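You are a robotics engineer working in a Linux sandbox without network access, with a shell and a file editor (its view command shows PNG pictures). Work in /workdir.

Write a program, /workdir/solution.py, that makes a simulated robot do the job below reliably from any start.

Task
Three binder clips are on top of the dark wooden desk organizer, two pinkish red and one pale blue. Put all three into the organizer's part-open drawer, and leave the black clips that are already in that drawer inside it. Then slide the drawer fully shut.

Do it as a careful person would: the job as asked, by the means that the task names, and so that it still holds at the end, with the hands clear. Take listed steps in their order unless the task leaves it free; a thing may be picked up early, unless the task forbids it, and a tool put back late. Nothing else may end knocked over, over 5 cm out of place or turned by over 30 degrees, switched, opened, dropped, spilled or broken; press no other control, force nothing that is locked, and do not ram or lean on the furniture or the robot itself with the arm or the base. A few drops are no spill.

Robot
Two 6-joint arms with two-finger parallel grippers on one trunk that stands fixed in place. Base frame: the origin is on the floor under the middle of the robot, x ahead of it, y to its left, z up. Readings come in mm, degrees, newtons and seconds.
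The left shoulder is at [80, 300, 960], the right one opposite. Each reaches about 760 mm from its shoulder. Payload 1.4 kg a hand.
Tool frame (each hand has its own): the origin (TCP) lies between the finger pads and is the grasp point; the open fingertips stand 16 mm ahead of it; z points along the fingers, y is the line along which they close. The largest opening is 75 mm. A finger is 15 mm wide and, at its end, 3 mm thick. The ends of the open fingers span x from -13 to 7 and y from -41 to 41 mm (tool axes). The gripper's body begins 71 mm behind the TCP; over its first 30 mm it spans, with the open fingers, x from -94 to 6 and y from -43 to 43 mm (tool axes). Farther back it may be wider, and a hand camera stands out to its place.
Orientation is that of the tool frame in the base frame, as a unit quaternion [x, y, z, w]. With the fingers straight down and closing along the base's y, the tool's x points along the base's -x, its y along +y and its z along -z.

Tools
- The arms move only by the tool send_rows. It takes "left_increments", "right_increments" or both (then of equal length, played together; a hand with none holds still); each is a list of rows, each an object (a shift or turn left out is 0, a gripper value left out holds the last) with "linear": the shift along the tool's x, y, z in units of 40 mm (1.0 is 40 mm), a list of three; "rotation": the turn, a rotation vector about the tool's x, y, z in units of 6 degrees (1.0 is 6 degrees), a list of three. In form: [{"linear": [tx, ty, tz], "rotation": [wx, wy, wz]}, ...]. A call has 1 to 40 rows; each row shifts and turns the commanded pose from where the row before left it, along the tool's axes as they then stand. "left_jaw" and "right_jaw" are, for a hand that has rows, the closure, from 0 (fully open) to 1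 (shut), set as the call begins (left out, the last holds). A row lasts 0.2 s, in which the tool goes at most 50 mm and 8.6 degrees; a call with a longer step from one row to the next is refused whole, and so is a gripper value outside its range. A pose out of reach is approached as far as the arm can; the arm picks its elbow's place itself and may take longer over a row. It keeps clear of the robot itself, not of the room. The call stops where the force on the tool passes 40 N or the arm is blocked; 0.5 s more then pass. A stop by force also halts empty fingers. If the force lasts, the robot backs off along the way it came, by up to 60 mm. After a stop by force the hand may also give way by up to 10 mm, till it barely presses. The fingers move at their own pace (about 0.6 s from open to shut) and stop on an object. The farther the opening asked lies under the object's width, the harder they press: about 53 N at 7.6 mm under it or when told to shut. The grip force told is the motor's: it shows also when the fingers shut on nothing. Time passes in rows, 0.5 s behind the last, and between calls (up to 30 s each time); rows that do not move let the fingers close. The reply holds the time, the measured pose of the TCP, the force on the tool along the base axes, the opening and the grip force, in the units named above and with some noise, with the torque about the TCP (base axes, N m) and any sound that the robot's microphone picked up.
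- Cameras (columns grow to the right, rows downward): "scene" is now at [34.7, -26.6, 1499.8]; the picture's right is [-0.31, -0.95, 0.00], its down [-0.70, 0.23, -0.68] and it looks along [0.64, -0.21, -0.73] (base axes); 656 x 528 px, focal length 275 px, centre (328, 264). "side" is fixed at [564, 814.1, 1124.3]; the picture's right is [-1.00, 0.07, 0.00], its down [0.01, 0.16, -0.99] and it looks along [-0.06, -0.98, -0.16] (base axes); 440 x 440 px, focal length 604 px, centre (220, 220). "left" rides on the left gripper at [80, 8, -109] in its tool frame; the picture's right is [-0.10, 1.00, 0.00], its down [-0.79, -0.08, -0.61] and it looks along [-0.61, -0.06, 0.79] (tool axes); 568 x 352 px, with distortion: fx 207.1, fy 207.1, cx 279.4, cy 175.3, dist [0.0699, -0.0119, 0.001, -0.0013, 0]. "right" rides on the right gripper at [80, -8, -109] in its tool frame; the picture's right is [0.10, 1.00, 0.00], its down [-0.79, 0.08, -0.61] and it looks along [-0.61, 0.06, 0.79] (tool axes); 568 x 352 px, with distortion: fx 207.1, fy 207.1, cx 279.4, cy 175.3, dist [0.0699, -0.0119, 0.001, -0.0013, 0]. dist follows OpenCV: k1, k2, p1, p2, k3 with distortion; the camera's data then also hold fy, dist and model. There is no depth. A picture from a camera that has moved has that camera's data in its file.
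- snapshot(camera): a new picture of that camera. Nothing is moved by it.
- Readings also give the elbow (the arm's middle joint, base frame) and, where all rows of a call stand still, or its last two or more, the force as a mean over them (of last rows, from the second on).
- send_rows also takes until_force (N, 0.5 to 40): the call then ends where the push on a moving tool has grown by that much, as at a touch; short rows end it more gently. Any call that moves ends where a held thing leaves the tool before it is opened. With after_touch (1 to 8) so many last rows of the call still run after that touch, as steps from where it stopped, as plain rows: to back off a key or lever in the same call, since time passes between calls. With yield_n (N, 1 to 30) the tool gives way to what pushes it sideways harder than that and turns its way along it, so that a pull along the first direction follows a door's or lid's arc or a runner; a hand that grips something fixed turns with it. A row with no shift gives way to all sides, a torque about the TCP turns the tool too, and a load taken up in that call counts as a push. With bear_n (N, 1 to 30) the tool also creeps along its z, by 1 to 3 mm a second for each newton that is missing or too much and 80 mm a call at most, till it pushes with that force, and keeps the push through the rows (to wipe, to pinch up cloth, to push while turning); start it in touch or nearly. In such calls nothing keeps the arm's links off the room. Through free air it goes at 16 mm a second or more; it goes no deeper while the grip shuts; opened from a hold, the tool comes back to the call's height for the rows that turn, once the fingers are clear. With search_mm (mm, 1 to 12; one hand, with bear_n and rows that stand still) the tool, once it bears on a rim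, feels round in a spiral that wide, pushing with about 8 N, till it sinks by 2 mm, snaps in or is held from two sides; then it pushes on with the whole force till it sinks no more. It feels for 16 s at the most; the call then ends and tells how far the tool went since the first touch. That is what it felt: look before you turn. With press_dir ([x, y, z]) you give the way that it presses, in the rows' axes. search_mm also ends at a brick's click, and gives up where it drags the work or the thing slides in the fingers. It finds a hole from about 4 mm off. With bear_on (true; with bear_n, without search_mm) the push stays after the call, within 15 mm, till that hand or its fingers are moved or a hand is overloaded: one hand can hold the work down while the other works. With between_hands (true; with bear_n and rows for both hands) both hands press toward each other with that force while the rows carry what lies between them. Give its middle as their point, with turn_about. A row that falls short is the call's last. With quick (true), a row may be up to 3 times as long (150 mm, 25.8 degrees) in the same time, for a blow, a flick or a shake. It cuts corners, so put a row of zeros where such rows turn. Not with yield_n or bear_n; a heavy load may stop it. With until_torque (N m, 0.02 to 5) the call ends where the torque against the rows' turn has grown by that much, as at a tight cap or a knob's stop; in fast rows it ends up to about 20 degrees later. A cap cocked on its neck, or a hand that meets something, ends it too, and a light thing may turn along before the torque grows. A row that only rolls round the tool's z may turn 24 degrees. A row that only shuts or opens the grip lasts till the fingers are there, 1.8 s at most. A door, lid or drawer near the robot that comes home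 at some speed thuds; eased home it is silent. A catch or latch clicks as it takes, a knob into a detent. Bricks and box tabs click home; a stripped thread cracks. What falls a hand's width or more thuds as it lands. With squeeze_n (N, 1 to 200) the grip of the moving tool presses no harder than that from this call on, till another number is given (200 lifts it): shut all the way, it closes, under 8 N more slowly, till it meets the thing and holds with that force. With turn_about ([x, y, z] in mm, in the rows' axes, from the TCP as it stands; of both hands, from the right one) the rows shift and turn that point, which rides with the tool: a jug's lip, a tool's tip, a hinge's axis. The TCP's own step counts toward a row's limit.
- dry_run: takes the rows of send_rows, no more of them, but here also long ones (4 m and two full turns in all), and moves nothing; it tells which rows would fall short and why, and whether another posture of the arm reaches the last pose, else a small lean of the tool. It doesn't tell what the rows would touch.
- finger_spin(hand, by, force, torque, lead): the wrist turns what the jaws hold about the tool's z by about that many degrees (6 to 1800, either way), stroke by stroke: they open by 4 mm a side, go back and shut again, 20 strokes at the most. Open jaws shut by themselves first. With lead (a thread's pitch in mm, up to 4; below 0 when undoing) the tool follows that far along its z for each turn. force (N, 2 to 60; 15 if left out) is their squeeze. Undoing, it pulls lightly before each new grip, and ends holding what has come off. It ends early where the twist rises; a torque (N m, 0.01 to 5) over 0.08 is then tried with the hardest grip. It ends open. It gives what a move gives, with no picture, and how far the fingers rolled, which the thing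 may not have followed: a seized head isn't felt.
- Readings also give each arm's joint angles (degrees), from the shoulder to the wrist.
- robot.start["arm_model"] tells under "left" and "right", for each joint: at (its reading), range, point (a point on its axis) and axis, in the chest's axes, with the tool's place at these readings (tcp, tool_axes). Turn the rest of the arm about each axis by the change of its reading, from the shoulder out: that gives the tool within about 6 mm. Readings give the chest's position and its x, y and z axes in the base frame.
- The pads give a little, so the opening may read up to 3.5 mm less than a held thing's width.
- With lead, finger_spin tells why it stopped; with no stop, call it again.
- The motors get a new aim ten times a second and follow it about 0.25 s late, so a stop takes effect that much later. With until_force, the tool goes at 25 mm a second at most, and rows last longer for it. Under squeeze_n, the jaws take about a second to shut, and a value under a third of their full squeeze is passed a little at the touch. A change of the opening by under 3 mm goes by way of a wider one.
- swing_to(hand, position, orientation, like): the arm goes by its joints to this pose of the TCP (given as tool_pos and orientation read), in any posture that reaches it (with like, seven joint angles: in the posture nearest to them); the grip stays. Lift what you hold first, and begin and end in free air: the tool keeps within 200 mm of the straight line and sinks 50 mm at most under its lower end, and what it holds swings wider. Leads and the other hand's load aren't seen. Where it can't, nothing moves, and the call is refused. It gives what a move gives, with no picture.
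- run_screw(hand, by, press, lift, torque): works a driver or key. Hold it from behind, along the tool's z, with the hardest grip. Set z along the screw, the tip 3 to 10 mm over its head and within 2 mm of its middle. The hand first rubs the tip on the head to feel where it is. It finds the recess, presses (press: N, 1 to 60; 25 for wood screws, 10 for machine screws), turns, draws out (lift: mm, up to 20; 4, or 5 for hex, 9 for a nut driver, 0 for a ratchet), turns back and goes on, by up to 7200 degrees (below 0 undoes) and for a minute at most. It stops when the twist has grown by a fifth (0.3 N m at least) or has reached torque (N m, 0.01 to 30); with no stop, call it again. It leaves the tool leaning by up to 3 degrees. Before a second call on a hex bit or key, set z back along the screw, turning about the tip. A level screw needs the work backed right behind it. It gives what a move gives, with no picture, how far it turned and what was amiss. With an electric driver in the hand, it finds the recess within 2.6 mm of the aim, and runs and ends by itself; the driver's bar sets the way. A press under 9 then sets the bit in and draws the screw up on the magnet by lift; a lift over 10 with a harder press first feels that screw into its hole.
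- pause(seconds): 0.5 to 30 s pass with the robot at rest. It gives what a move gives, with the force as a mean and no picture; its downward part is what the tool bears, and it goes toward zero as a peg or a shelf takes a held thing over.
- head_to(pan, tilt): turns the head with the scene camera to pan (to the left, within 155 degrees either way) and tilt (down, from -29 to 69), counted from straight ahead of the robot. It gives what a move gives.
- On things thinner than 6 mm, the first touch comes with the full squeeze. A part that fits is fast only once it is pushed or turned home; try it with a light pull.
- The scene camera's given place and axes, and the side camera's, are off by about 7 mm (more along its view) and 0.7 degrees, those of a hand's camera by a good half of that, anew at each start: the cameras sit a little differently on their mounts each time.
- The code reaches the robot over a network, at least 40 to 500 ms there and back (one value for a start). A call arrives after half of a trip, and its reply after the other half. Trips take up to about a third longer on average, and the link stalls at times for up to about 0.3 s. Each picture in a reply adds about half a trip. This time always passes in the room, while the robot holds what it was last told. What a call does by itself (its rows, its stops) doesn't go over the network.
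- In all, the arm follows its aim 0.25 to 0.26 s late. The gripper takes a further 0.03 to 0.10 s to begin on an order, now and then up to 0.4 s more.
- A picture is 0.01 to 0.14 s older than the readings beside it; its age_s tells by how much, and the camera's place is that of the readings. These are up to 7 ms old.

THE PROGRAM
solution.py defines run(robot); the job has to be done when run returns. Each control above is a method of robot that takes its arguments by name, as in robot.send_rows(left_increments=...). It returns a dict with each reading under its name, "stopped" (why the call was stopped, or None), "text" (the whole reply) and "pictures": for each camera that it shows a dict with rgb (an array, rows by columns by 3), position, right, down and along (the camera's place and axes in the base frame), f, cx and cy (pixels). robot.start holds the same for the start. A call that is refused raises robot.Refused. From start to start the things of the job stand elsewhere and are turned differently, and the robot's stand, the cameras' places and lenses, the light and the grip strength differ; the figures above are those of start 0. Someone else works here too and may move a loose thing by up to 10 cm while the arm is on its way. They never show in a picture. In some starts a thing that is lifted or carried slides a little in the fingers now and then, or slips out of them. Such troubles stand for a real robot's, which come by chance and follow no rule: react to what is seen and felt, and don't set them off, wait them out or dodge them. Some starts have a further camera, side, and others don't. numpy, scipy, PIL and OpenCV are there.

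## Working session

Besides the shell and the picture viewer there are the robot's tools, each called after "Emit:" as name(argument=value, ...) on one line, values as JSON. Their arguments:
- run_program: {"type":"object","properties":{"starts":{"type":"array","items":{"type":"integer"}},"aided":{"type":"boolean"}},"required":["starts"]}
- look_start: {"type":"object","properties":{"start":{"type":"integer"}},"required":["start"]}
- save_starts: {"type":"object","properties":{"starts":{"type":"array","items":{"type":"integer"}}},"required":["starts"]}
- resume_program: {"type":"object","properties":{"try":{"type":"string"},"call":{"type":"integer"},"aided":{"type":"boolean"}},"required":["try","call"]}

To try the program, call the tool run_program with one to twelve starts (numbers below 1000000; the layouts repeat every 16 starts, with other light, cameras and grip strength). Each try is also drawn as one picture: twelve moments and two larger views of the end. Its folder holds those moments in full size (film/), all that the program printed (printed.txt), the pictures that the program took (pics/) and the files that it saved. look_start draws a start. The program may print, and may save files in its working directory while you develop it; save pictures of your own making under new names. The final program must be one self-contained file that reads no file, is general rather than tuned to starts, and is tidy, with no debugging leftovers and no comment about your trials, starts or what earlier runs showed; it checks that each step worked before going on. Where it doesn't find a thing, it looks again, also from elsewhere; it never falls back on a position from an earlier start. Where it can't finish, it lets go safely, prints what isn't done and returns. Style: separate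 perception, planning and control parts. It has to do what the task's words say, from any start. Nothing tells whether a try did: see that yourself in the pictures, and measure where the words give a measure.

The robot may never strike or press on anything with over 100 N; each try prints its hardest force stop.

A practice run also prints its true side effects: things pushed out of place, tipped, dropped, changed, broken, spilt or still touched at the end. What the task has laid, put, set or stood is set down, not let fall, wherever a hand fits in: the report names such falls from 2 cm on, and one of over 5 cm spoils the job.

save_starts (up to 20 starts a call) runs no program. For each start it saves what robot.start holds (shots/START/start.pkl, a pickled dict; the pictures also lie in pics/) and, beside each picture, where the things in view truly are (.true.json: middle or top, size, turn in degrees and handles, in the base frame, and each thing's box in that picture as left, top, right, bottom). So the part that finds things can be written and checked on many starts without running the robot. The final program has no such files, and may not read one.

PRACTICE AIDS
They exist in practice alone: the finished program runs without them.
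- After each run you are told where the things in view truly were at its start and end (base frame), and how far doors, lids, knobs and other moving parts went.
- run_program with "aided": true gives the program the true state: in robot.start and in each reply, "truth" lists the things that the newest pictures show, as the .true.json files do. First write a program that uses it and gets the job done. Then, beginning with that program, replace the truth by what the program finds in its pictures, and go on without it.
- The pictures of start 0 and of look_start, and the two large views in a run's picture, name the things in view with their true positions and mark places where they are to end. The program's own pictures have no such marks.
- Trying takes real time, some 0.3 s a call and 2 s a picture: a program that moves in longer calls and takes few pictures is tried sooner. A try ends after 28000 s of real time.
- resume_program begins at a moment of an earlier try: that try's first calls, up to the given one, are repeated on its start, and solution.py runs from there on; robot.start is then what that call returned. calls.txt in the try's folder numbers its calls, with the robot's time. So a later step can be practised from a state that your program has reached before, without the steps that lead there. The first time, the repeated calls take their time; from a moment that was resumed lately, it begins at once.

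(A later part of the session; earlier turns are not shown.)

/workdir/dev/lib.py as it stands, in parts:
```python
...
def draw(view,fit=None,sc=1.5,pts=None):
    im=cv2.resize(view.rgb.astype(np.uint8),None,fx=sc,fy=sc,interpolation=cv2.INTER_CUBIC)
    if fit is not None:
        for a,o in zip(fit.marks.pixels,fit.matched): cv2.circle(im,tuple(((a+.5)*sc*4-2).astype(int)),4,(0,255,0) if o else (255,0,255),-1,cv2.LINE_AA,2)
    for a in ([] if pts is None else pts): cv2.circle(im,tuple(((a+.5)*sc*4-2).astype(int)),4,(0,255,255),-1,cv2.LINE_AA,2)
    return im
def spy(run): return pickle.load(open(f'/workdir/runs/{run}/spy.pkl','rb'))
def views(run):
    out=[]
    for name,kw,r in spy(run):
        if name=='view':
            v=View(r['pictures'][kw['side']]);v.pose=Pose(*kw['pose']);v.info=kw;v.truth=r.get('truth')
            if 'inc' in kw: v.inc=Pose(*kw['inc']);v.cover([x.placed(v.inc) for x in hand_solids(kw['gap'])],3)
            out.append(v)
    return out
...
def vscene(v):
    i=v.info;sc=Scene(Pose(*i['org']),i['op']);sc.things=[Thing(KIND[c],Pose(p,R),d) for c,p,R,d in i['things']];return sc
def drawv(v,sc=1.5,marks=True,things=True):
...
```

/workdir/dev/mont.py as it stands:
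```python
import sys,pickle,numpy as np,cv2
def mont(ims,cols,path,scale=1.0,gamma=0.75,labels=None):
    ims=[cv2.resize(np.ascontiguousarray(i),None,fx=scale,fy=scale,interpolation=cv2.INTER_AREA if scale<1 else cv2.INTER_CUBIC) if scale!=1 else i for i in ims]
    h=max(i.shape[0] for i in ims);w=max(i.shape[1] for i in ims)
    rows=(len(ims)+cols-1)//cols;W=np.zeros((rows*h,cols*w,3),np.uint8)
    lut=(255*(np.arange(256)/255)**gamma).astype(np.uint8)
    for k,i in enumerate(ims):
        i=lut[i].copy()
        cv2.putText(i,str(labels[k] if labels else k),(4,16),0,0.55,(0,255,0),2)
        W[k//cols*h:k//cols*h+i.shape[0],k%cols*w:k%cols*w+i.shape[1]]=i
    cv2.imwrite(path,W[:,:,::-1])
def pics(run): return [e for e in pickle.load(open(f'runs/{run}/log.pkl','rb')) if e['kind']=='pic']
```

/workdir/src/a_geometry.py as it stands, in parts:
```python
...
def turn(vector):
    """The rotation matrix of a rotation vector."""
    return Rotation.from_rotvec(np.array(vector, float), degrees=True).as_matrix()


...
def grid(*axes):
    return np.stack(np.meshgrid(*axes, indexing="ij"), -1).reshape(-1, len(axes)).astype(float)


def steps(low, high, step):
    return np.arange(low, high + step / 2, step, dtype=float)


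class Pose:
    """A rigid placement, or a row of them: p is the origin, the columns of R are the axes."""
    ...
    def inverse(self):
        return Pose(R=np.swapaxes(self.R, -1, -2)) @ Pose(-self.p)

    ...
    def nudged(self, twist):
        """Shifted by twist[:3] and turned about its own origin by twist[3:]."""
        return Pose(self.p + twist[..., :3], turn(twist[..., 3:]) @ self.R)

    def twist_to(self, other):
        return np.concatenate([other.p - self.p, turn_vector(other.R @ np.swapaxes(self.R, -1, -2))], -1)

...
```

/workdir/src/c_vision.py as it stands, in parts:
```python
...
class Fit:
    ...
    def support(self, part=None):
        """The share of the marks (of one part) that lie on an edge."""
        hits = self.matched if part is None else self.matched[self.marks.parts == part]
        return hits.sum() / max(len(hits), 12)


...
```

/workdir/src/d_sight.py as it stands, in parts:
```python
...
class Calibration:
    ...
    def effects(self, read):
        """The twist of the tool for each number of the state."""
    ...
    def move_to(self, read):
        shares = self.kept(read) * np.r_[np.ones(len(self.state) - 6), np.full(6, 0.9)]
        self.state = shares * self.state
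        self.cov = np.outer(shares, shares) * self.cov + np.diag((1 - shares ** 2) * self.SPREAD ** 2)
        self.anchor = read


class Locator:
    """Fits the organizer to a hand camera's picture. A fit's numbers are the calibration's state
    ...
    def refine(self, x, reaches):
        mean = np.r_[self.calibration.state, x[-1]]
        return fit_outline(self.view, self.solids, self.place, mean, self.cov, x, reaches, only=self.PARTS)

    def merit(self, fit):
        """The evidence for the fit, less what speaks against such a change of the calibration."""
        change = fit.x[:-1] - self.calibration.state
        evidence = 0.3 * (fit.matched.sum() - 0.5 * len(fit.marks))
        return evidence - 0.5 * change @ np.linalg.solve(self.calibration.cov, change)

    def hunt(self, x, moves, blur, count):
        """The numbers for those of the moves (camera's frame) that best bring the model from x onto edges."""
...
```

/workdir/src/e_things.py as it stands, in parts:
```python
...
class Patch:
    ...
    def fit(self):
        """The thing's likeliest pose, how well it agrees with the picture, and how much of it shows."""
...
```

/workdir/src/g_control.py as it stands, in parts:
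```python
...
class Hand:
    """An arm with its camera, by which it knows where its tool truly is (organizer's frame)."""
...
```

View /workdir/v/a.png

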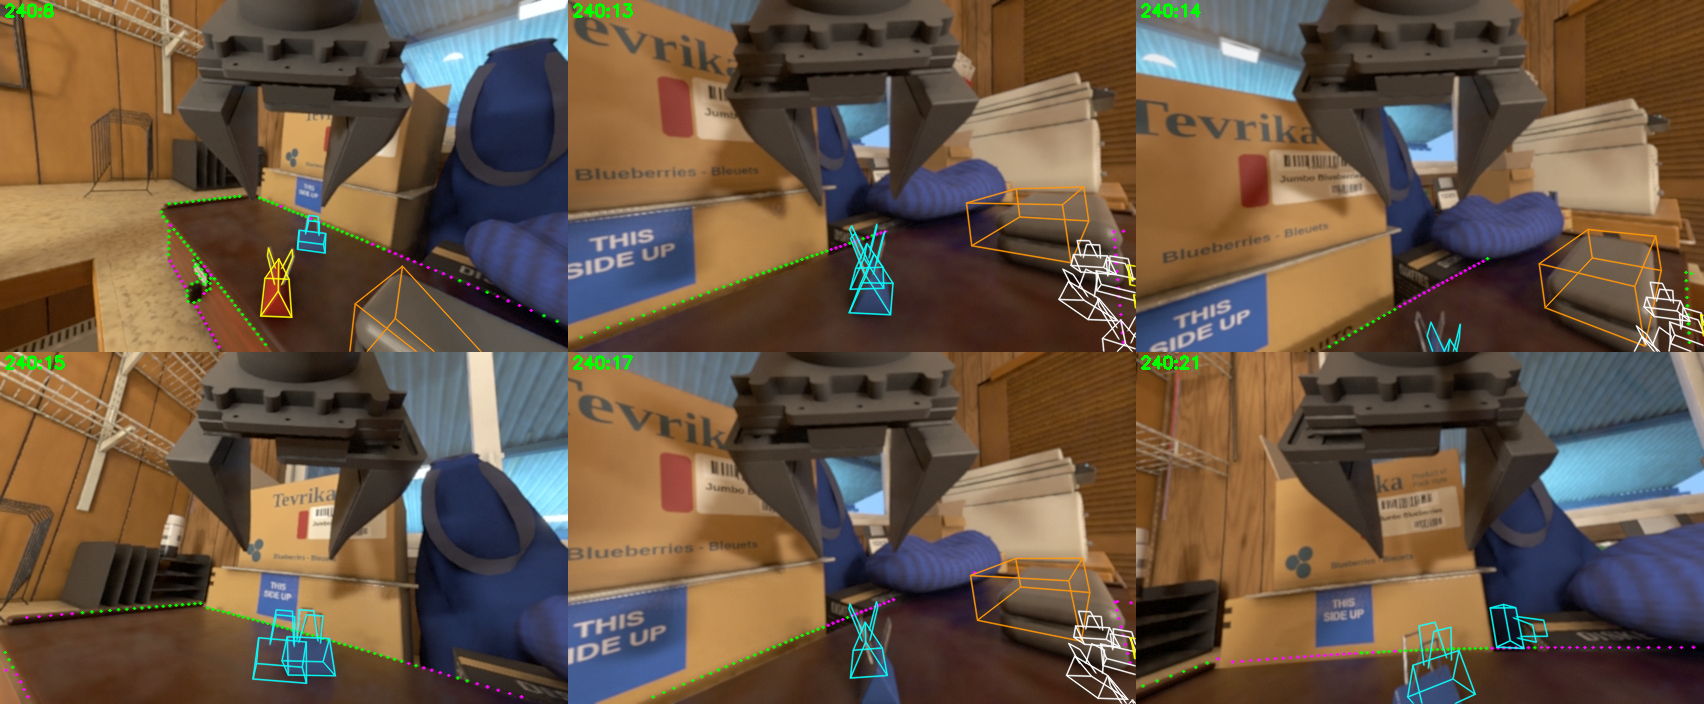

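```bash
cd /workdir; cat src/d_sight.py; sed -n 95,242p src/c_vision.py
```

```text
# ======================================================================================
# Perception: where a hand truly is
# ======================================================================================

def find_fingers(views, stated):
    """The tool's pose in its camera's frame, from pictures of the open fingers."""
    fingers = finger_solids(OPEN_GAP, 3)
    marks = outline_marks(views[0], fingers, {"hand": stated}, 2.5)
    marks = marks[marks.points[:, 2] > FINGER[2, 0]]
    shifts = grid(steps(-10, 10, 1), steps(-10, 10, 1), steps(-18, 18, 1.5))
    pixels = views[0].project(stated(marks.points) + shifts[:, None])
    score = 0
    for view in views:
        tint = view.blurred(1.0)
        change = view.nearest(tint, pixels + 1.5 * marks.normals) - view.nearest(tint, pixels - 1.5 * marks.normals)
        score = score + np.tanh(np.linalg.norm(change, axis=-1) / 30).mean(1)
    twist = np.r_[shifts[score.argmax()], 0, 0, 0]
    prior = np.diag(1 / np.array([4, 4, 6, 0.4, 0.4, 0.4]) ** 2)
    offsets = steps(-2, 2, 0.25)
    for _ in range(3):
        marks.pixels = views[0].project(stated.nudged(twist)(marks.points))
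        strength = sum(np.sqrt(np.linalg.norm(edge_strengths(view, marks, offsets), axis=2)) for view in views)
        misses = offsets[strength.argmax(1)]
        slopes = np.array([((views[0].project(stated.nudged(twist + nudge)(marks.points)) - marks.pixels)
                            * marks.normals).sum(1) for nudge in 0.01 * np.eye(6)]).T / 0.01
        weights = (np.abs(misses) < 2) / (1 + misses ** 2)
        twist += np.linalg.solve(slopes.T @ (slopes * weights[:, None]) + prior,
                                 slopes.T @ (weights * misses) - prior @ twist)
    return stated.nudged(twist)


class Calibration:
    """How an arm's true pose differs from its readings, as a Kalman filter over its pictures.

    The state holds offsets of the six joints, a twist of the arm's root, a twist of the tool,
    and a passing twist for play in the joints, which fades as the arm moves on."""

    SPREAD = np.array([1.0, 2, 2.5, 4, 4, 4, 14, 14, 16, 1, 1, 1, 6, 6, 6, 0.5, 0.5, 0.5,
                       1.5, 3, 2, 0.3, 0.25, 0.3])
    FADING = 70.0

    def __init__(self, linkage):
        self.linkage = linkage
        self.state = np.zeros(len(self.SPREAD))
        self.cov = np.diag(self.SPREAD ** 2)
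        self.anchor = None

    def kept(self, read):
        """The share of each number of the state that holds at the pose."""
        shares = np.ones((*read.p.shape[:-1], len(self.state)))
        if self.anchor is not None:
            way = self.anchor.twist_to(read) * [1, 1, 1, 3, 3, 3]
            shares[..., -6:] = np.exp(-np.linalg.norm(way, axis=-1, keepdims=True) / self.FADING)
        return shares

    def effects(self, read):
        """The twist of the tool for each number of the state."""
        _, _, points, axes = self.linkage.solve(read)
        own, place = np.swapaxes(read.R, -1, -2), read.p[..., None, :]
        rad, none, each = np.pi / 180, 0 * own, 0 * own + np.eye(3)
        return np.swapaxes(np.block([[rad * np.cross(axes, place - points), axes],
                                     [each, none], [rad * np.cross(each, place), each],
                                     [own, none], [none, own], [each, none], [none, each]]), -1, -2)

    def true(self, read):
        return read.nudged((self.effects(read) @ (self.kept(read) * self.state)[..., None])[..., 0])

    def reading(self, true, rounds=4):
        """What the arm reads when it truly is at the pose."""
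        read = true
        for _ in range(rounds):
            read = read.nudged(self.true(read).twist_to(true))
        return read

    def move_to(self, read):
        shares = self.kept(read) * np.r_[np.ones(len(self.state) - 6), np.full(6, 0.9)]
        self.state = shares * self.state
        self.cov = np.outer(shares, shares) * self.cov + np.diag((1 - shares ** 2) * self.SPREAD ** 2)
        self.anchor = read


class Locator:
    """Fits the organizer to a hand camera's picture. A fit's numbers are the calibration's state
    and the drawer's opening."""

    PARTS = ("body", "drawer", "face")

    def __init__(self, view, read, calibration, in_camera, scene):
        self.view, self.read, self.calibration, self.in_camera = view, read, calibration, in_camera
        self.solids = ORGANIZER + scene.screens()
        self.effects = calibration.effects(read)
        self.cov = np.diag(np.r_[0 * calibration.state, scene.opening_doubt ** 2])
        self.cov[:-1, :-1] = calibration.cov

    def place(self, x):
        return organizer_parts(self.in_camera @ self.read.nudged(self.effects @ x[:-1]).inverse(), x[-1])

    def refine(self, x, reaches):
        mean = np.r_[self.calibration.state, x[-1]]
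        return fit_outline(self.view, self.solids, self.place, mean, self.cov, x, reaches, only=self.PARTS)

    def merit(self, fit):
        """The evidence for the fit, less what speaks against such a change of the calibration."""
        change = fit.x[:-1] - self.calibration.state
        evidence = 0.3 * (fit.matched.sum() - 0.5 * len(fit.marks))
        return evidence - 0.5 * change @ np.linalg.solve(self.calibration.cov, change)

    def hunt(self, x, moves, blur, count):
        """The numbers for those of the moves (camera's frame) that best bring the model from x onto edges."""
        view, poses = self.view, self.place(x)
        marks = outline_marks(view, self.solids, poses, only=self.PARTS)
        marks = replace(marks, points=marks.carried(poses))
        marks = marks[(np.abs(marks.pixels - view.centre) < view.size / 2 + 30).all(1)]
        spread = self.calibration.cov @ self.effects.T
        gain = spread @ np.linalg.inv(self.effects @ spread)
        for k in best_placements(view, marks, moves.R, moves.p, blur, count) if len(marks) else []:
            tool = (moves[k] @ poses["body"]).inverse() @ self.in_camera
            yield x + np.r_[gain @ (self.read.twist_to(tool) - self.effects @ x[:-1]), 0]

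    def fit(self, opening, lost):
        """The best fit near what the calibration gives; if that is lost, the camera's turn is searched too."""
        x = np.r_[self.calibration.state, opening]
        fits = [self.refine(x, (6, 4, 2.5, 2))]
        if lost:
            turns = turn(grid(steps(-11, 11, 1), steps(-11, 11, 1), steps(-10.5, 10.5, 1.5)))
            fits += [self.refine(start, (9, 7, 6, 4, 3, 2, 2))
                     for start in self.hunt(x, Pose(0 * turns[:, 0], turns), 2.0, 5)]
        x = max(fits, key=self.merit).x
        body = self.place(x)["body"]
        shifts = Pose().nudged(grid(steps(-6, 6, 3), steps(-18, 18, 2), steps(-6, 6, 3), [0], [0], (-1.5, 0, 1.5)))
        fits += [self.refine(np.r_[start[:-1], opening], (3, 2.5, 2, 2))
                 for start in self.hunt(x, body @ shifts @ body.inverse(), 1.2, 3)]
        return self.with_drawer_found(max(fits, key=self.merit))

    def with_drawer_found(self, fit):
        """The fit, or a better one with another opening if the drawer's face isn't where it was taken to be."""
        if fit.count("face") < 15 or fit.support("face") > 0.5:
            return fit
        self.cov[-1, -1] = 4 ** 2
        other = self.refine(np.r_[fit.x[:-1], find_opening(self.view, self.place(fit.x)["body"])], (6, 4, 2.5, 2))
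        return other if other.count("face") > 25 and min(other.support("face"), other.support()) > 0.6 else fit
        return points


def outline_marks(view, solids, poses, spacing=4.5, only=None):
    """The marks of the solids whose parts stand at the poses (camera's frame)."""
    eye = np.zeros(3)
    placed = [solid.placed(poses[solid.part]) for solid in solids]
    pieces = [(k, *solid.outline(eye, spacing / view.focal[0])) for k, solid in enumerate(placed)
              if solid.material != "desk" and (only is None or solid.part in only)]
    owner = np.concatenate([np.full(len(points), k) for k, points, _ in pieces])
    points, outward = (np.vstack([piece[k] for piece in pieces]) for k in (1, 2))
    distance = np.linalg.norm(points, axis=1)
    aside = outward * (distance[:, None] * 1.6 / view.focal[0] + 0.5)
    inner, _ = first_hit(placed, eye, unit(points - aside))
    outer, _ = first_hit(placed, eye, unit(points + aside))
    _, beyond = first_hit(placed, eye, unit(points + 0.4 * aside))
    colours = np.array([COLOURS[solid.material] for solid in placed] + [COLOURS["behind"]], float)
    contrast = (colours[outer] - colours[owner]) @ TINT_AXES.T
    pixels = view.project(points)
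    along = unit(view.project(points + 0.1 * unit(np.cross(outward, points))) - pixels)
    normals = along[:, ::-1] * [1, -1]
    normals *= np.sign(((view.project(points + 0.1 * outward) - pixels) * normals).sum(1))[:, None]
    parts = np.array([solid.part for solid in solids])[owner]
    for part, pose in poses.items():
        points[parts == part] = pose.inverse()(points[parts == part])
    against_clutter = (outer < 0) & (parts == "body") & (points[:, 1] < -30)
    keep = (inner == owner) & (beyond > 0.97 * distance - 3) & contrast.any(1) & ~against_clutter
    contrast[parts == "loose"] = 0
    return Marks(parts, points, pixels, normals, unit(contrast))[keep & (distance > 25)]


def edge_strengths(view, marks, offsets):
    """The change of tint across each mark at each offset (a quarter pixel apart) along its normal."""
    wide = np.r_[offsets[0] - np.arange(4, 0, -1) / 4, offsets, offsets[-1] + np.arange(1, 5) / 4]
    sideways = np.array([-1.5, 0, 1.5])[:, None] * (marks.normals[:, ::-1] * [1, -1])[:, None, None]
    spots = marks.pixels[:, None, None] + wide[:, None, None] * marks.normals[:, None, None] + sideways
    profile = view.sample(view.tint, spots).mean(2)
    return profile[:, 8:] - profile[:, :-8]


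def edge_offsets(view, marks, reach):
    """How far along its normal the picture has each mark's edge, and whether it has one."""
    offsets = steps(-reach, reach, 0.25)
    change = edge_strengths(view, marks, offsets)
    strength, size = np.einsum("nsc,nc->ns", change, marks.contrast), np.linalg.norm(change, axis=2)
    strength = np.where(marks.contrast.any(1)[:, None], strength * (strength > 0.45 * size), size)
    peaks = np.zeros_like(strength)
    middle = strength[:, 1:-1]
    peaks[:, 1:-1] = middle * (middle >= strength[:, :-2]) * (middle > strength[:, 2:])
    best = (np.sqrt(peaks) * (1 - 0.5 * (offsets / reach) ** 2)).argmax(1)
    return offsets[best], peaks[np.arange(len(best)), best] > 5


@dataclass
class Fit:
    x: np.ndarray
    cov: np.ndarray
    marks: Marks
    matched: np.ndarray

    def count(self, part):
        return (self.marks.parts == part).sum()

    def support(self, part=None):
        """The share of the marks (of one part) that lie on an edge."""
        hits = self.matched if part is None else self.matched[self.marks.parts == part]
        return hits.sum() / max(len(hits), 12)


def fit_outline(view, solids, place, mean, cov, x=None, reaches=(6, 4, 2.5, 2), **marking):
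    """Refines the numbers x for which place(x) gives the parts' poses in the camera's frame."""
    x = np.array(mean if x is None else x, float)
    prior = np.linalg.inv(cov)
    for reach in reaches:
        marks = outline_marks(view, solids, place(x), **marking)
        marks = marks[view.shows(marks.pixels, 4)]
        if not len(marks):
            return Fit(x, cov, marks, np.zeros(0, bool))
        offsets, found = edge_offsets(view, marks, reach)
        slopes = np.array([((view.project(marks.carried(place(x + nudge))) - marks.pixels) * marks.normals).sum(1)
                           for nudge in 0.01 * np.eye(len(x))]).T / 0.01
        change = np.zeros(len(x))
        for scale in reach * np.array([1, 0.6, 0.4, 0.3, 0.3, 0.3]):
            weights = found / (1 + ((offsets - slopes @ change) / scale) ** 2) ** 2 / 1.2 ** 2
            information = slopes.T @ (slopes * weights[:, None]) + prior
            change = np.linalg.solve(information, slopes.T @ (weights * offsets) + prior @ (mean - x))
        x = x + change
    return Fit(x, np.linalg.inv(information), marks, found & (np.abs(offsets - slopes @ change) < 1.0))


def best_placements(view, marks, rotations, shifts, blur, count):
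    """Indices of the placements of the marks (camera's frame) under which they best meet edges."""
    tint, scores, middles = view.blurred(blur), [], []
    for k in range(0, len(shifts), 2000):
        pixels = view.project(marks.points @ rotations[k:k + 2000].transpose(0, 2, 1) + shifts[k:k + 2000, None])
        across = 1.5 * blur * marks.normals
        change = view.nearest(tint, pixels + across) - view.nearest(tint, pixels - across)
        strength = np.tanh((change * marks.contrast).sum(-1) / 25)
        scores.append((strength * view.shows(pixels)).sum(1))
        middles.append(pixels[:, ::max(1, len(marks) // 8)])
    scores, middles, best = np.concatenate(scores), np.concatenate(middles), []
    for _ in range(count):
        best.append(scores.argmax())
        scores[np.abs(middles - middles[best[-1]]).max((1, 2)) < 3 * blur] = -np.inf
    return best


def slid(opening):
    return Pose((-opening, 0, 0))


def organizer_parts(body, opening):
    return {"body": body, "loose": body, "drawer": body @ slid(opening), "face": body @ slid(opening)}


def find_opening(view, body):
    """How far the drawer stands open, roughly, when the organizer is at body in the camera's frame."""
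    def score(opening):
        marks = outline_marks(view, ORGANIZER, organizer_parts(body, opening), only=["face"])
        marks = marks[view.shows(marks.pixels)]
        return edge_offsets(view, marks, 2)[1].mean() if len(marks) > 15 else 0.0
    return max(steps(0, DRAWER_TRAVEL, 5), key=score)


def find_organizer(view):
    """Searches a picture of the head camera; gives the organizer's pose (base frame), the drawer's
    opening and the fit's support."""
    camera = view.stated.inverse()

    def pose(x):
        return Pose(x[:3], turn(UP * x[3]))

    def place(x):
        return organizer_parts(camera @ pose(x).nudged(np.r_[0, 0, 0, x[5:], 0]), x[4])

    marks = outline_marks(view, ORGANIZER, place(np.array([700, 0, 850, 0, 50, 0, 0.0])), 3, only=["body"])
    guesses = grid(steps(480, 940, 9), steps(-400, 400, 14), (790, 840, 890), steps(-20, 20, 4))
    rotations = camera.R @ Rotation.from_euler("z", guesses[:, 3], degrees=True).as_matrix()
    spread = np.diag(np.array([40, 40, 40, 5, 15, 0.7, 0.7]) ** 2.0)
    fits = []
    for k in best_placements(view, marks[::3], rotations, camera(guesses[:, :3]), 1.8, 5):
        x = np.r_[guesses[k], 50, 0, 0]
        x = fit_outline(view, ORGANIZER, place, x, spread, reaches=(5, 4, 3, 2), spacing=2.5, only=["body"]).x
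        x[4] = find_opening(view, place(x)["body"])
        fits.append(fit_outline(view, ORGANIZER, place, x, spread, reaches=(3, 2, 2), spacing=2.5))
    best = max(fits, key=Fit.support)
    view.pose = place(best.x)["body"].inverse()
    return pose(best.x), best.x[4], best.support()
```

```bash
cd /workdir; cat > /tmp/b.py <<'E'
import sys; sys.path.insert(0,'/workdir/dev')
from lib import *
V=views('018_start240')
ims=[drawv(V[k],1.5,things=t)[::-1,::-1] for k,t in((2,True),(13,False),(20,True),(21,False))]
mont(ims,2,'/workdir/v/a.png',labels=['2','13','20','21'])
E
python3 /tmp/b.py; cat src/b_zlinkage.py
```

```text
class Linkage:
    """An arm's links, for tool poses in the given frame."""

    UPPER, FORE, FORE_BEND, WRIST, SHOULDER_OUT = 264.0, 252.2, 13.8, 74.0, 20.0
    TOOL = np.array([44.0, 0.0, 166.3])
    LOW = np.array([-120.0, -80, 14, -85, 8, -113])
    HIGH = np.array([120.0, 112, 168, 85, 172, 113])

    def __init__(self, start, side, frame):
        points = np.array(start["arm_model"][side]["point"])
        chest = Pose(start["chest position"], np.array(start["chest axes"]).T)
        self.root = frame.inverse() @ chest @ Pose((*points[0, :2], points[1, 2]))

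    def solve(self, pose):
        """Joint angles, the stretch left in the arm, and the joints' points and axes."""
        tool = self.root.inverse() @ pose
        wrist, x, z = tool.p - tool.R @ self.TOOL, tool.R[..., 0], tool.R[..., 2]
        out = unit(wrist * [1, 1, 0])
        across = np.cross(UP, out)
        pitch = np.arctan2((z * out).sum(-1), -z[..., 2])[..., None]
        link, ahead = np.sin(pitch) * out - np.cos(pitch) * UP, np.cos(pitch) * out + np.sin(pitch) * UP
        shoulder, knuckle = self.SHOULDER_OUT * out, wrist - self.WRIST * link
        span = np.linalg.norm(knuckle - shoulder, axis=-1)

        def corner(a, b, opposite):
            return np.arccos(np.clip((a * a + b * b - opposite ** 2) / (2 * a * b), -1, 1))

        rise = np.arctan2(knuckle[..., 2], ((knuckle - shoulder) * out).sum(-1)) + corner(self.UPPER, span, self.FORE)
        elbow = shoulder + self.UPPER * (np.cos(rise)[..., None] * out + np.sin(rise)[..., None] * UP)
        lean = 90 - np.degrees(rise)
        bend = np.degrees(corner(self.UPPER, self.FORE, span)) - self.FORE_BEND
        joints = np.stack([np.degrees(np.arctan2(out[..., 1], out[..., 0])), lean, 180 - bend,
                           bend - lean - np.degrees(pitch[..., 0]),
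                           np.degrees(np.arccos(np.clip((z * across).sum(-1), -1, 1))),
                           np.degrees(np.arctan2((x * np.cross(ahead, z)).sum(-1), -(x * ahead).sum(-1)))], -1)
        points = np.stack([0 * out, shoulder, elbow, knuckle, wrist, wrist], -2)
        axes = np.stack([0 * out + UP, across, across, across, -ahead, z], -2)
        return joints, self.UPPER + self.FORE - span, self.root(points), axes @ self.root.R.T

    def joints(self, pose):
        return self.solve(pose)[0]

    def pose(self, joints):
        """The tool's pose at the joint angles."""
        swivel, lean, elbow, nod, wag, roll = np.moveaxis(np.radians(joints), -1, 0)[..., None]
        out = np.cos(swivel) * [1, 0, 0] + np.sin(swivel) * [0, 1, 0]

        def toward(from_up):
            return np.sin(from_up) * out + np.cos(from_up) * UP

        link, ahead = toward(lean + elbow + nod), toward(lean + elbow + nod - np.pi / 2)
        wrist = (self.SHOULDER_OUT * out + self.UPPER * toward(lean) + self.WRIST * link
                 + self.FORE * toward(lean + elbow - np.radians(self.FORE_BEND)))
        z = np.cos(wag) * np.cross(UP, out) + np.sin(wag) * link
        x = np.sin(roll) * np.cross(ahead, z) - np.cos(roll) * ahead
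        return self.root @ Pose(wrist, np.stack([x, np.cross(z, x), z], -1)) @ Pose(self.TOOL)

    def spare(self, pose):
        """How much room is left to the nearest limit, in mm of stretch or degrees of a joint."""
        joints, stretch, _, _ = self.solve(pose)
        inside = np.minimum(joints - self.LOW, self.HIGH - joints)
        inside[..., 2] = self.HIGH[2] - joints[..., 2]
        return np.minimum(stretch, 2 * inside.min(-1))
```

View /workdir/v/a.png

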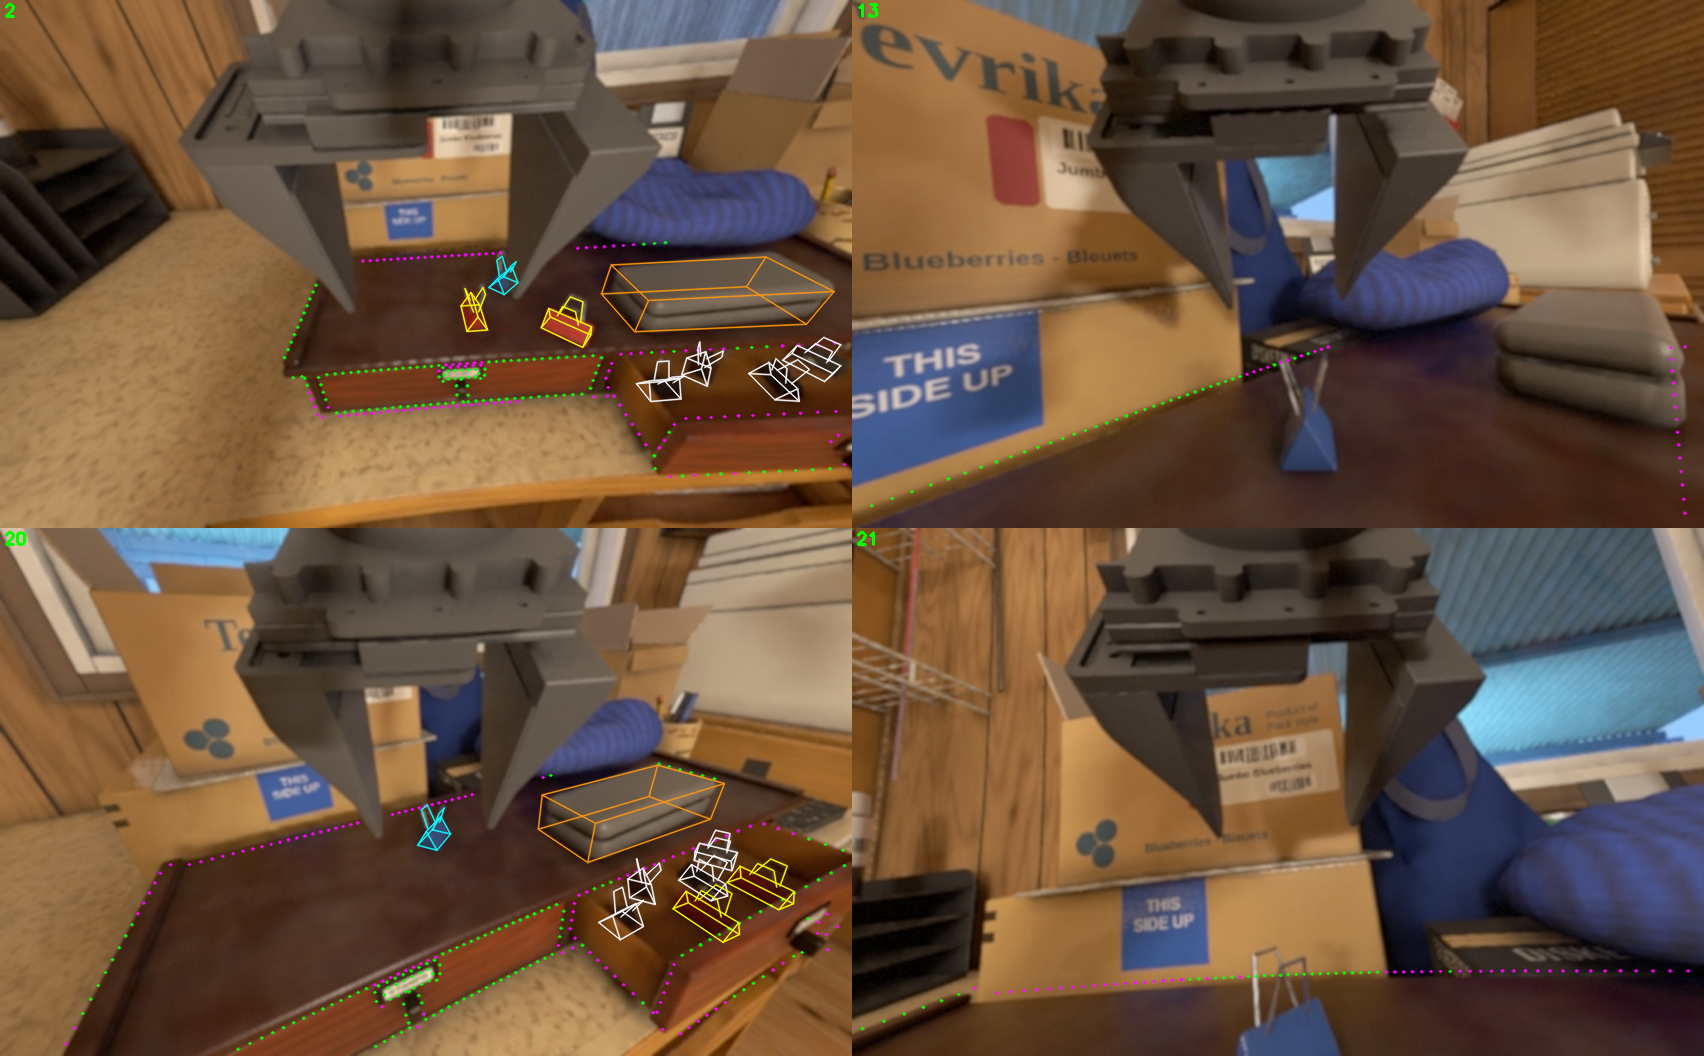

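```bash
cd /workdir; ls dev; cat > dev/replay.py <<'E'
import sys; sys.path.insert(0,'/workdir/dev')
from lib import *
class FakeArm:
    def __init__(s,st,side): s.robot=s;s.start=st;s.side=side
def setup(run,side):
    L=spy(run);st=L[0][2];V=[v for v in views(run)];mine=[(k,v) for k,v in enumerate(V) if v.info['side']==side]
    sc=vscene(mine[0][1]);sc.opening=80;sc.opening_doubt=1;h=Hand(FakeArm(st,side),sc);h.in_camera=mine[0][1].inc
    return h,mine
def locator(h,v):
    read=h.scene.organizer.inverse()@v.stated@h.stated;h.calibration.move_to(read)
    return Locator(v,read,h.calibration,h.in_camera,h.scene),read
E
cat > /tmp/b.py <<'E'
import sys; sys.path.insert(0,'/workdir/dev')
from replay import *
h,M=setup('018_start240','left');k,v=M[0]
loc,read=locator(h,v)
x=np.r_[h.calibration.state,80.7]
def show(f,n=''):
    T=read.nudged(loc.effects@f.x[:-1]);print(n,'sup %.2f/%d merit %.1f'%(f.support(),len(f.marks),loc.merit(f)),read.twist_to(T),'op %.1f'%f.x[-1])
f0=loc.fit(80.7,True);show(f0,'fit')
fits=[f0]
turns = turn(grid(steps(-11, 11, 1), steps(-11, 11, 1), steps(-10.5, 10.5, 1.5)))
for s in loc.hunt(x, Pose(0 * turns[:, 0], turns), 2.0, 12):
    f=loc.refine(s,(9, 7, 6, 4, 3, 2, 2));show(f);fits.append(f)
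rng=np.random.default_rng(0)
for i in range(25):
    spread = h.calibration.cov @ loc.effects.T;gain = spread @ np.linalg.inv(loc.effects @ spread)
    tw=rng.normal(size=6)*[6,6,6,1.5,1.5,1.5]
    f=loc.refine(f0.x+np.r_[gain@tw,0],(9, 7, 6, 4, 3, 2, 2));show(f,'r');fits.append(f)
b=max(fits,key=loc.merit)
mont([draw(v,f0)[::-1,::-1],draw(v,b)[::-1,::-1]],2,'/workdir/v/a.png',labels=['fit','best'])
print(v.stated.inverse()@(h.scene.organizer@read)and 0, h.stated.twist_to(h.in_camera))
E
python3 /tmp/b.py
```

```text
anchor.py
base.py
calfit.py
det.py
e1.py
e2.py
e3.py
e4.py
errs.py
fric.py
held.py
inject.py
kin.py
kin0.py
lag.py
lib.py
locev.py
m0.py
mont.py
multi.py
near.py
near2.py
ph.py
plans.py
replay.py
sfm.py
show.py
spy.py
sub.py
fit sup 0.54/243 merit 3.0 [ 4.42  3.64 -7.86 -0.12 -0.1   1.04] op 80.1
 sup 0.52/216 merit 0.3 [12.65 -1.43 -4.03  1.01  2.66  1.84] op 79.8
 sup 0.50/216 merit -0.3 [10.78 -0.82 -5.16  0.88  1.97  1.73] op 79.5
 sup 0.50/216 merit -0.5 [11.77 -1.41 -4.69  1.    2.31  1.83] op 79.6
 sup 0.52/215 merit 0.0 [13.37 -0.37 -3.64  0.83  2.9   1.74] op 80.1
 sup 0.51/216 merit 0.2 [11.15 -1.2  -5.    0.96  2.09  1.78] op 79.4
 sup 0.50/216 merit -0.3 [11.01 -0.89 -5.07  0.89  2.04  1.75] op 79.5
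 sup 0.52/216 merit 0.5 [12.97 -1.69 -3.84  1.06  2.77  1.89] op 79.7
 sup 0.53/245 merit 2.1 [ 4.43  2.06 -7.43  0.1  -0.04  1.36] op 83.3
 sup 0.55/216 merit 3.0 [ 8.51 -0.43 -6.7   0.79  1.1   1.67] op 79.0
 sup 0.51/216 merit -0.0 [12.47 -1.65 -4.29  1.04  2.56  1.88] op 79.6
 sup 0.52/216 merit 0.2 [13.2  -1.38 -3.76  1.    2.84  1.86] op 79.8
 sup 0.45/211 merit -4.1 [ 17.1   19.4  -17.09   0.5    1.21   1.58] op 79.6
r sup 0.50/216 merit -0.2 [10.15 -1.04 -5.37  0.89  1.77  1.77] op 79.2
r sup 0.54/232 merit 2.7 [ 6.02 -2.52 -7.19  0.96  0.35  2.15] op 90.5
r sup 0.52/245 merit 1.5 [ 3.72  1.23 -7.66  0.27 -0.23  1.47] op 78.6
r sup 0.45/211 merit -4.3 [ 16.63  19.46 -16.79   0.39   1.17   1.56] op 79.8
r sup 0.54/231 merit 2.5 [ 6.37 -3.84 -7.11  1.23  0.45  2.37] op 90.0
r sup 0.54/216 merit 2.3 [ 8.76 -0.98 -6.54  0.88  1.18  1.76] op 78.7
r sup 0.56/216 merit 3.4 [ 16.37   5.96 -16.13   0.57   1.21   1.63] op 79.8
r sup 0.54/227 merit 2.4 [ 6.59 -4.25 -7.35  1.33  0.45  2.44] op 90.0
r sup 0.31/213 merit -14.7 [17.29 -0.68 -1.32 -0.49  4.09  4.06] op 86.0
r sup 0.50/216 merit -0.5 [11.91 -1.26 -4.51  0.96  2.38  1.83] op 79.5
r sup 0.50/216 merit -0.3 [10.4  -1.15 -5.3   0.91  1.84  1.79] op 79.2
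r sup 0.33/214 merit -13.1 [17.42 -0.1  -3.12 -0.64  3.74  3.89] op 84.8
r sup 0.17/218 merit -23.7 [10.4  14.75 -5.43 -4.39 -0.92  2.83] op 77.6
r sup 0.50/216 merit -0.8 [ 9.64 -1.22 -5.86  0.92  1.53  1.78] op 79.0
r sup 0.45/210 merit -4.5 [ 17.21  18.2  -17.14   0.67   1.24   1.76] op 79.4
r sup 0.51/216 merit -0.1 [11.34 -1.26 -4.84  0.95  2.16  1.82] op 79.3
r sup 0.51/216 merit 0.0 [10.62 -1.05 -5.25  0.9   1.91  1.79] op 79.2
r sup 0.56/232 merit 3.9 [ 5.95 -2.79 -7.08  1.02  0.36  2.18] op 90.5
r sup 0.52/247 merit 1.2 [ 4.5   1.66 -7.81  0.19 -0.07  1.39] op 78.7
r sup 0.51/216 merit 0.2 [11.24 -1.33 -4.87  0.95  2.13  1.83] op 79.3
r sup 0.59/216 merit 5.5 [ 6.71 -0.41 -7.56  0.75  0.5   1.71] op 78.4
r sup 0.51/216 merit -0.2 [11.77 -1.53 -4.54  1.01  2.33  1.85] op 79.5
r sup 0.50/217 merit -2.9 [ 28.6   19.28 -25.95  -0.76   2.53   0.65] op 77.5
r sup 0.50/214 merit -2.8 [ 31.29  11.8  -27.6    1.19   2.91   2.07] op 79.6
r sup 0.50/216 merit -0.8 [ 9.78 -1.36 -5.76  0.93  1.58  1.82] op 78.8
0 [-1.28 -2.1   3.26 -0.43  0.06 -0.04]
```

```bash
cd /workdir; cat >> /tmp/b.py <<'E'
im=draw(v,f0,sc=3)[::-1,::-1]
mont([im[350:900,400:1704],draw(v,b,sc=3)[::-1,::-1][350:900,400:1704]],1,'/workdir/v/a.png',labels=['fit','best'])
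L=spy('018_start240');print({k:x for k,x in L[0][2]['pictures']['left'].items() if k!='rgb'});print({k:x for k,x in L[0][2]['pictures']['right'].items() if k!='rgb'})
E
python3 /tmp/b.py | tail -2; sed -n 1,94p src/c_vision.py
```

```text
{'position': array([ 226.4,  307.4, 1140.1]), 'right': array([0.11, 0.99, 0.01]), 'down': array([ 0.78, -0.09,  0.62]), 'along': array([ 0.61, -0.06, -0.79]), 'f': 207.1, 'cx': 279.4, 'cy': 175.3, 'fy': 207.1, 'dist': array([ 0.07, -0.01,  0.  , -0.  ,  0.  ]), 'model': 'radial', 'age_s': 0.07}
{'position': array([ 206.9, -176.7, 1141.8]), 'right': array([-0.1,  1. , -0. ]), 'down': array([0.79, 0.08, 0.6 ]), 'along': array([ 0.6 ,  0.06, -0.8 ]), 'f': 207.1, 'cx': 279.4, 'cy': 175.3, 'fy': 207.1, 'dist': array([ 0.07, -0.01,  0.  , -0.  ,  0.  ]), 'model': 'radial', 'age_s': 0.074}


# ======================================================================================
# Perception: fitting the models' outlines to pictures
# ======================================================================================

TINT_AXES = np.array([[0.33, 0.33, 0.33], [1.0, -1.0, 0.0], [0.4, 0.4, -0.8]], np.float32)


class View:
    """A picture with its lens; stated is the camera's place as the robot reads it (base frame)."""

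    def __init__(self, picture):
        self.rgb = np.asarray(picture["rgb"], np.float32)
        self.size = np.array(self.rgb.shape[1::-1])
        self.focal = np.array([picture["f"], picture.get("fy", picture["f"])], float)
        self.centre = np.array([picture["cx"], picture["cy"]], float) - 0.5
        self.dist = np.array(picture.get("dist", np.zeros(5)), float)
        u, _, v = np.linalg.svd(np.array([picture[axis] for axis in ("right", "down", "along")]).T)
        self.stated = Pose(picture["position"], u @ v)
        self.tint = self.blurred(0.7)
        self.free = np.ones(self.rgb.shape[:2], np.uint8)
        self.pose = None

    def blurred(self, sigma):
        return cv2.GaussianBlur(self.rgb, (0, 0), sigma) @ TINT_AXES.T

    def likeness(self, colour, shaded=False):
        return likeness(cv2.GaussianBlur(self.rgb, (0, 0), 0.7), colour, shaded) * self.free

    def project(self, points):
        """Pixels of points given in the camera's frame."""
        flat = np.clip(points[..., :2] / np.maximum(points[..., 2:], 1.0), -1.8, 1.8)
        x, y = flat[..., 0], flat[..., 1]
        r2 = x * x + y * y
        k1, k2, p1, p2 = self.dist[:4]
        grow = 1 + k1 * r2 + k2 * r2 * r2
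        return np.stack([x * grow + 2 * p1 * x * y + p2 * (r2 + 2 * x * x),
                         y * grow + 2 * p2 * x * y + p1 * (r2 + 2 * y * y)], -1) * self.focal + self.centre

    def pixels(self, points):
        """Pixels of points given in the organizer's frame."""
        return self.project(self.pose.inverse()(points))

    def shows(self, pixels, border=2):
        """Which pixels lie in the picture and aren't covered."""
        inside = ((pixels >= border) & (pixels <= self.size - 1 - border)).all(-1)
        return inside & (self.nearest(self.free, pixels) > 0)

    def nearest(self, image, pixels):
        at = np.clip(np.rint(pixels).astype(int), 0, self.size - 1)
        return image[at[..., 1], at[..., 0]]

    def sample(self, image, pixels):
        where = [pixels[..., 1], pixels[..., 0]]
        return np.stack([map_coordinates(image[..., c], where, order=1, mode="nearest") for c in range(3)], -1)

    def silhouette(self, solids):
        """The mask of solids given in the camera's frame."""
        mask = np.zeros(self.rgb.shape[:2], np.uint8)
        for solid in solids:
            ends = solid.corners[solid.edges[:, :2]]
            points = np.linspace(ends[:, 0], ends[:, 1], 7).reshape(-1, 3)
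            points = points[points[:, 2] > 5]
            if len(points) > 2:
                cv2.fillConvexPoly(mask, cv2.convexHull(np.rint(self.project(points) * 8).astype(np.int32)), 1, shift=3)
        return mask

    def cover(self, solids, margin):
        """Takes what the solids (camera's frame) hide out of use."""
        grown = cv2.dilate(self.silhouette(solids), np.ones((2 * margin + 1,) * 2, np.uint8))
        self.free &= 1 - grown


@dataclass
class Marks:
    """Points on a model's visible outline, with the change of tint that is to be seen there (0 for any)."""
    parts: np.ndarray
    points: np.ndarray
    pixels: np.ndarray
    normals: np.ndarray
    contrast: np.ndarray

    def __getitem__(self, keep):
        return Marks(*(values[keep] for values in vars(self).values()))

    def __len__(self):
        return len(self.parts)

    def carried(self, poses):
        """The points in the camera's frame when the parts stand at the poses."""
        points = np.zeros_like(self.points)
        for part, pose in poses.items():
            points[self.parts == part] = pose(self.points[self.parts == part])
```

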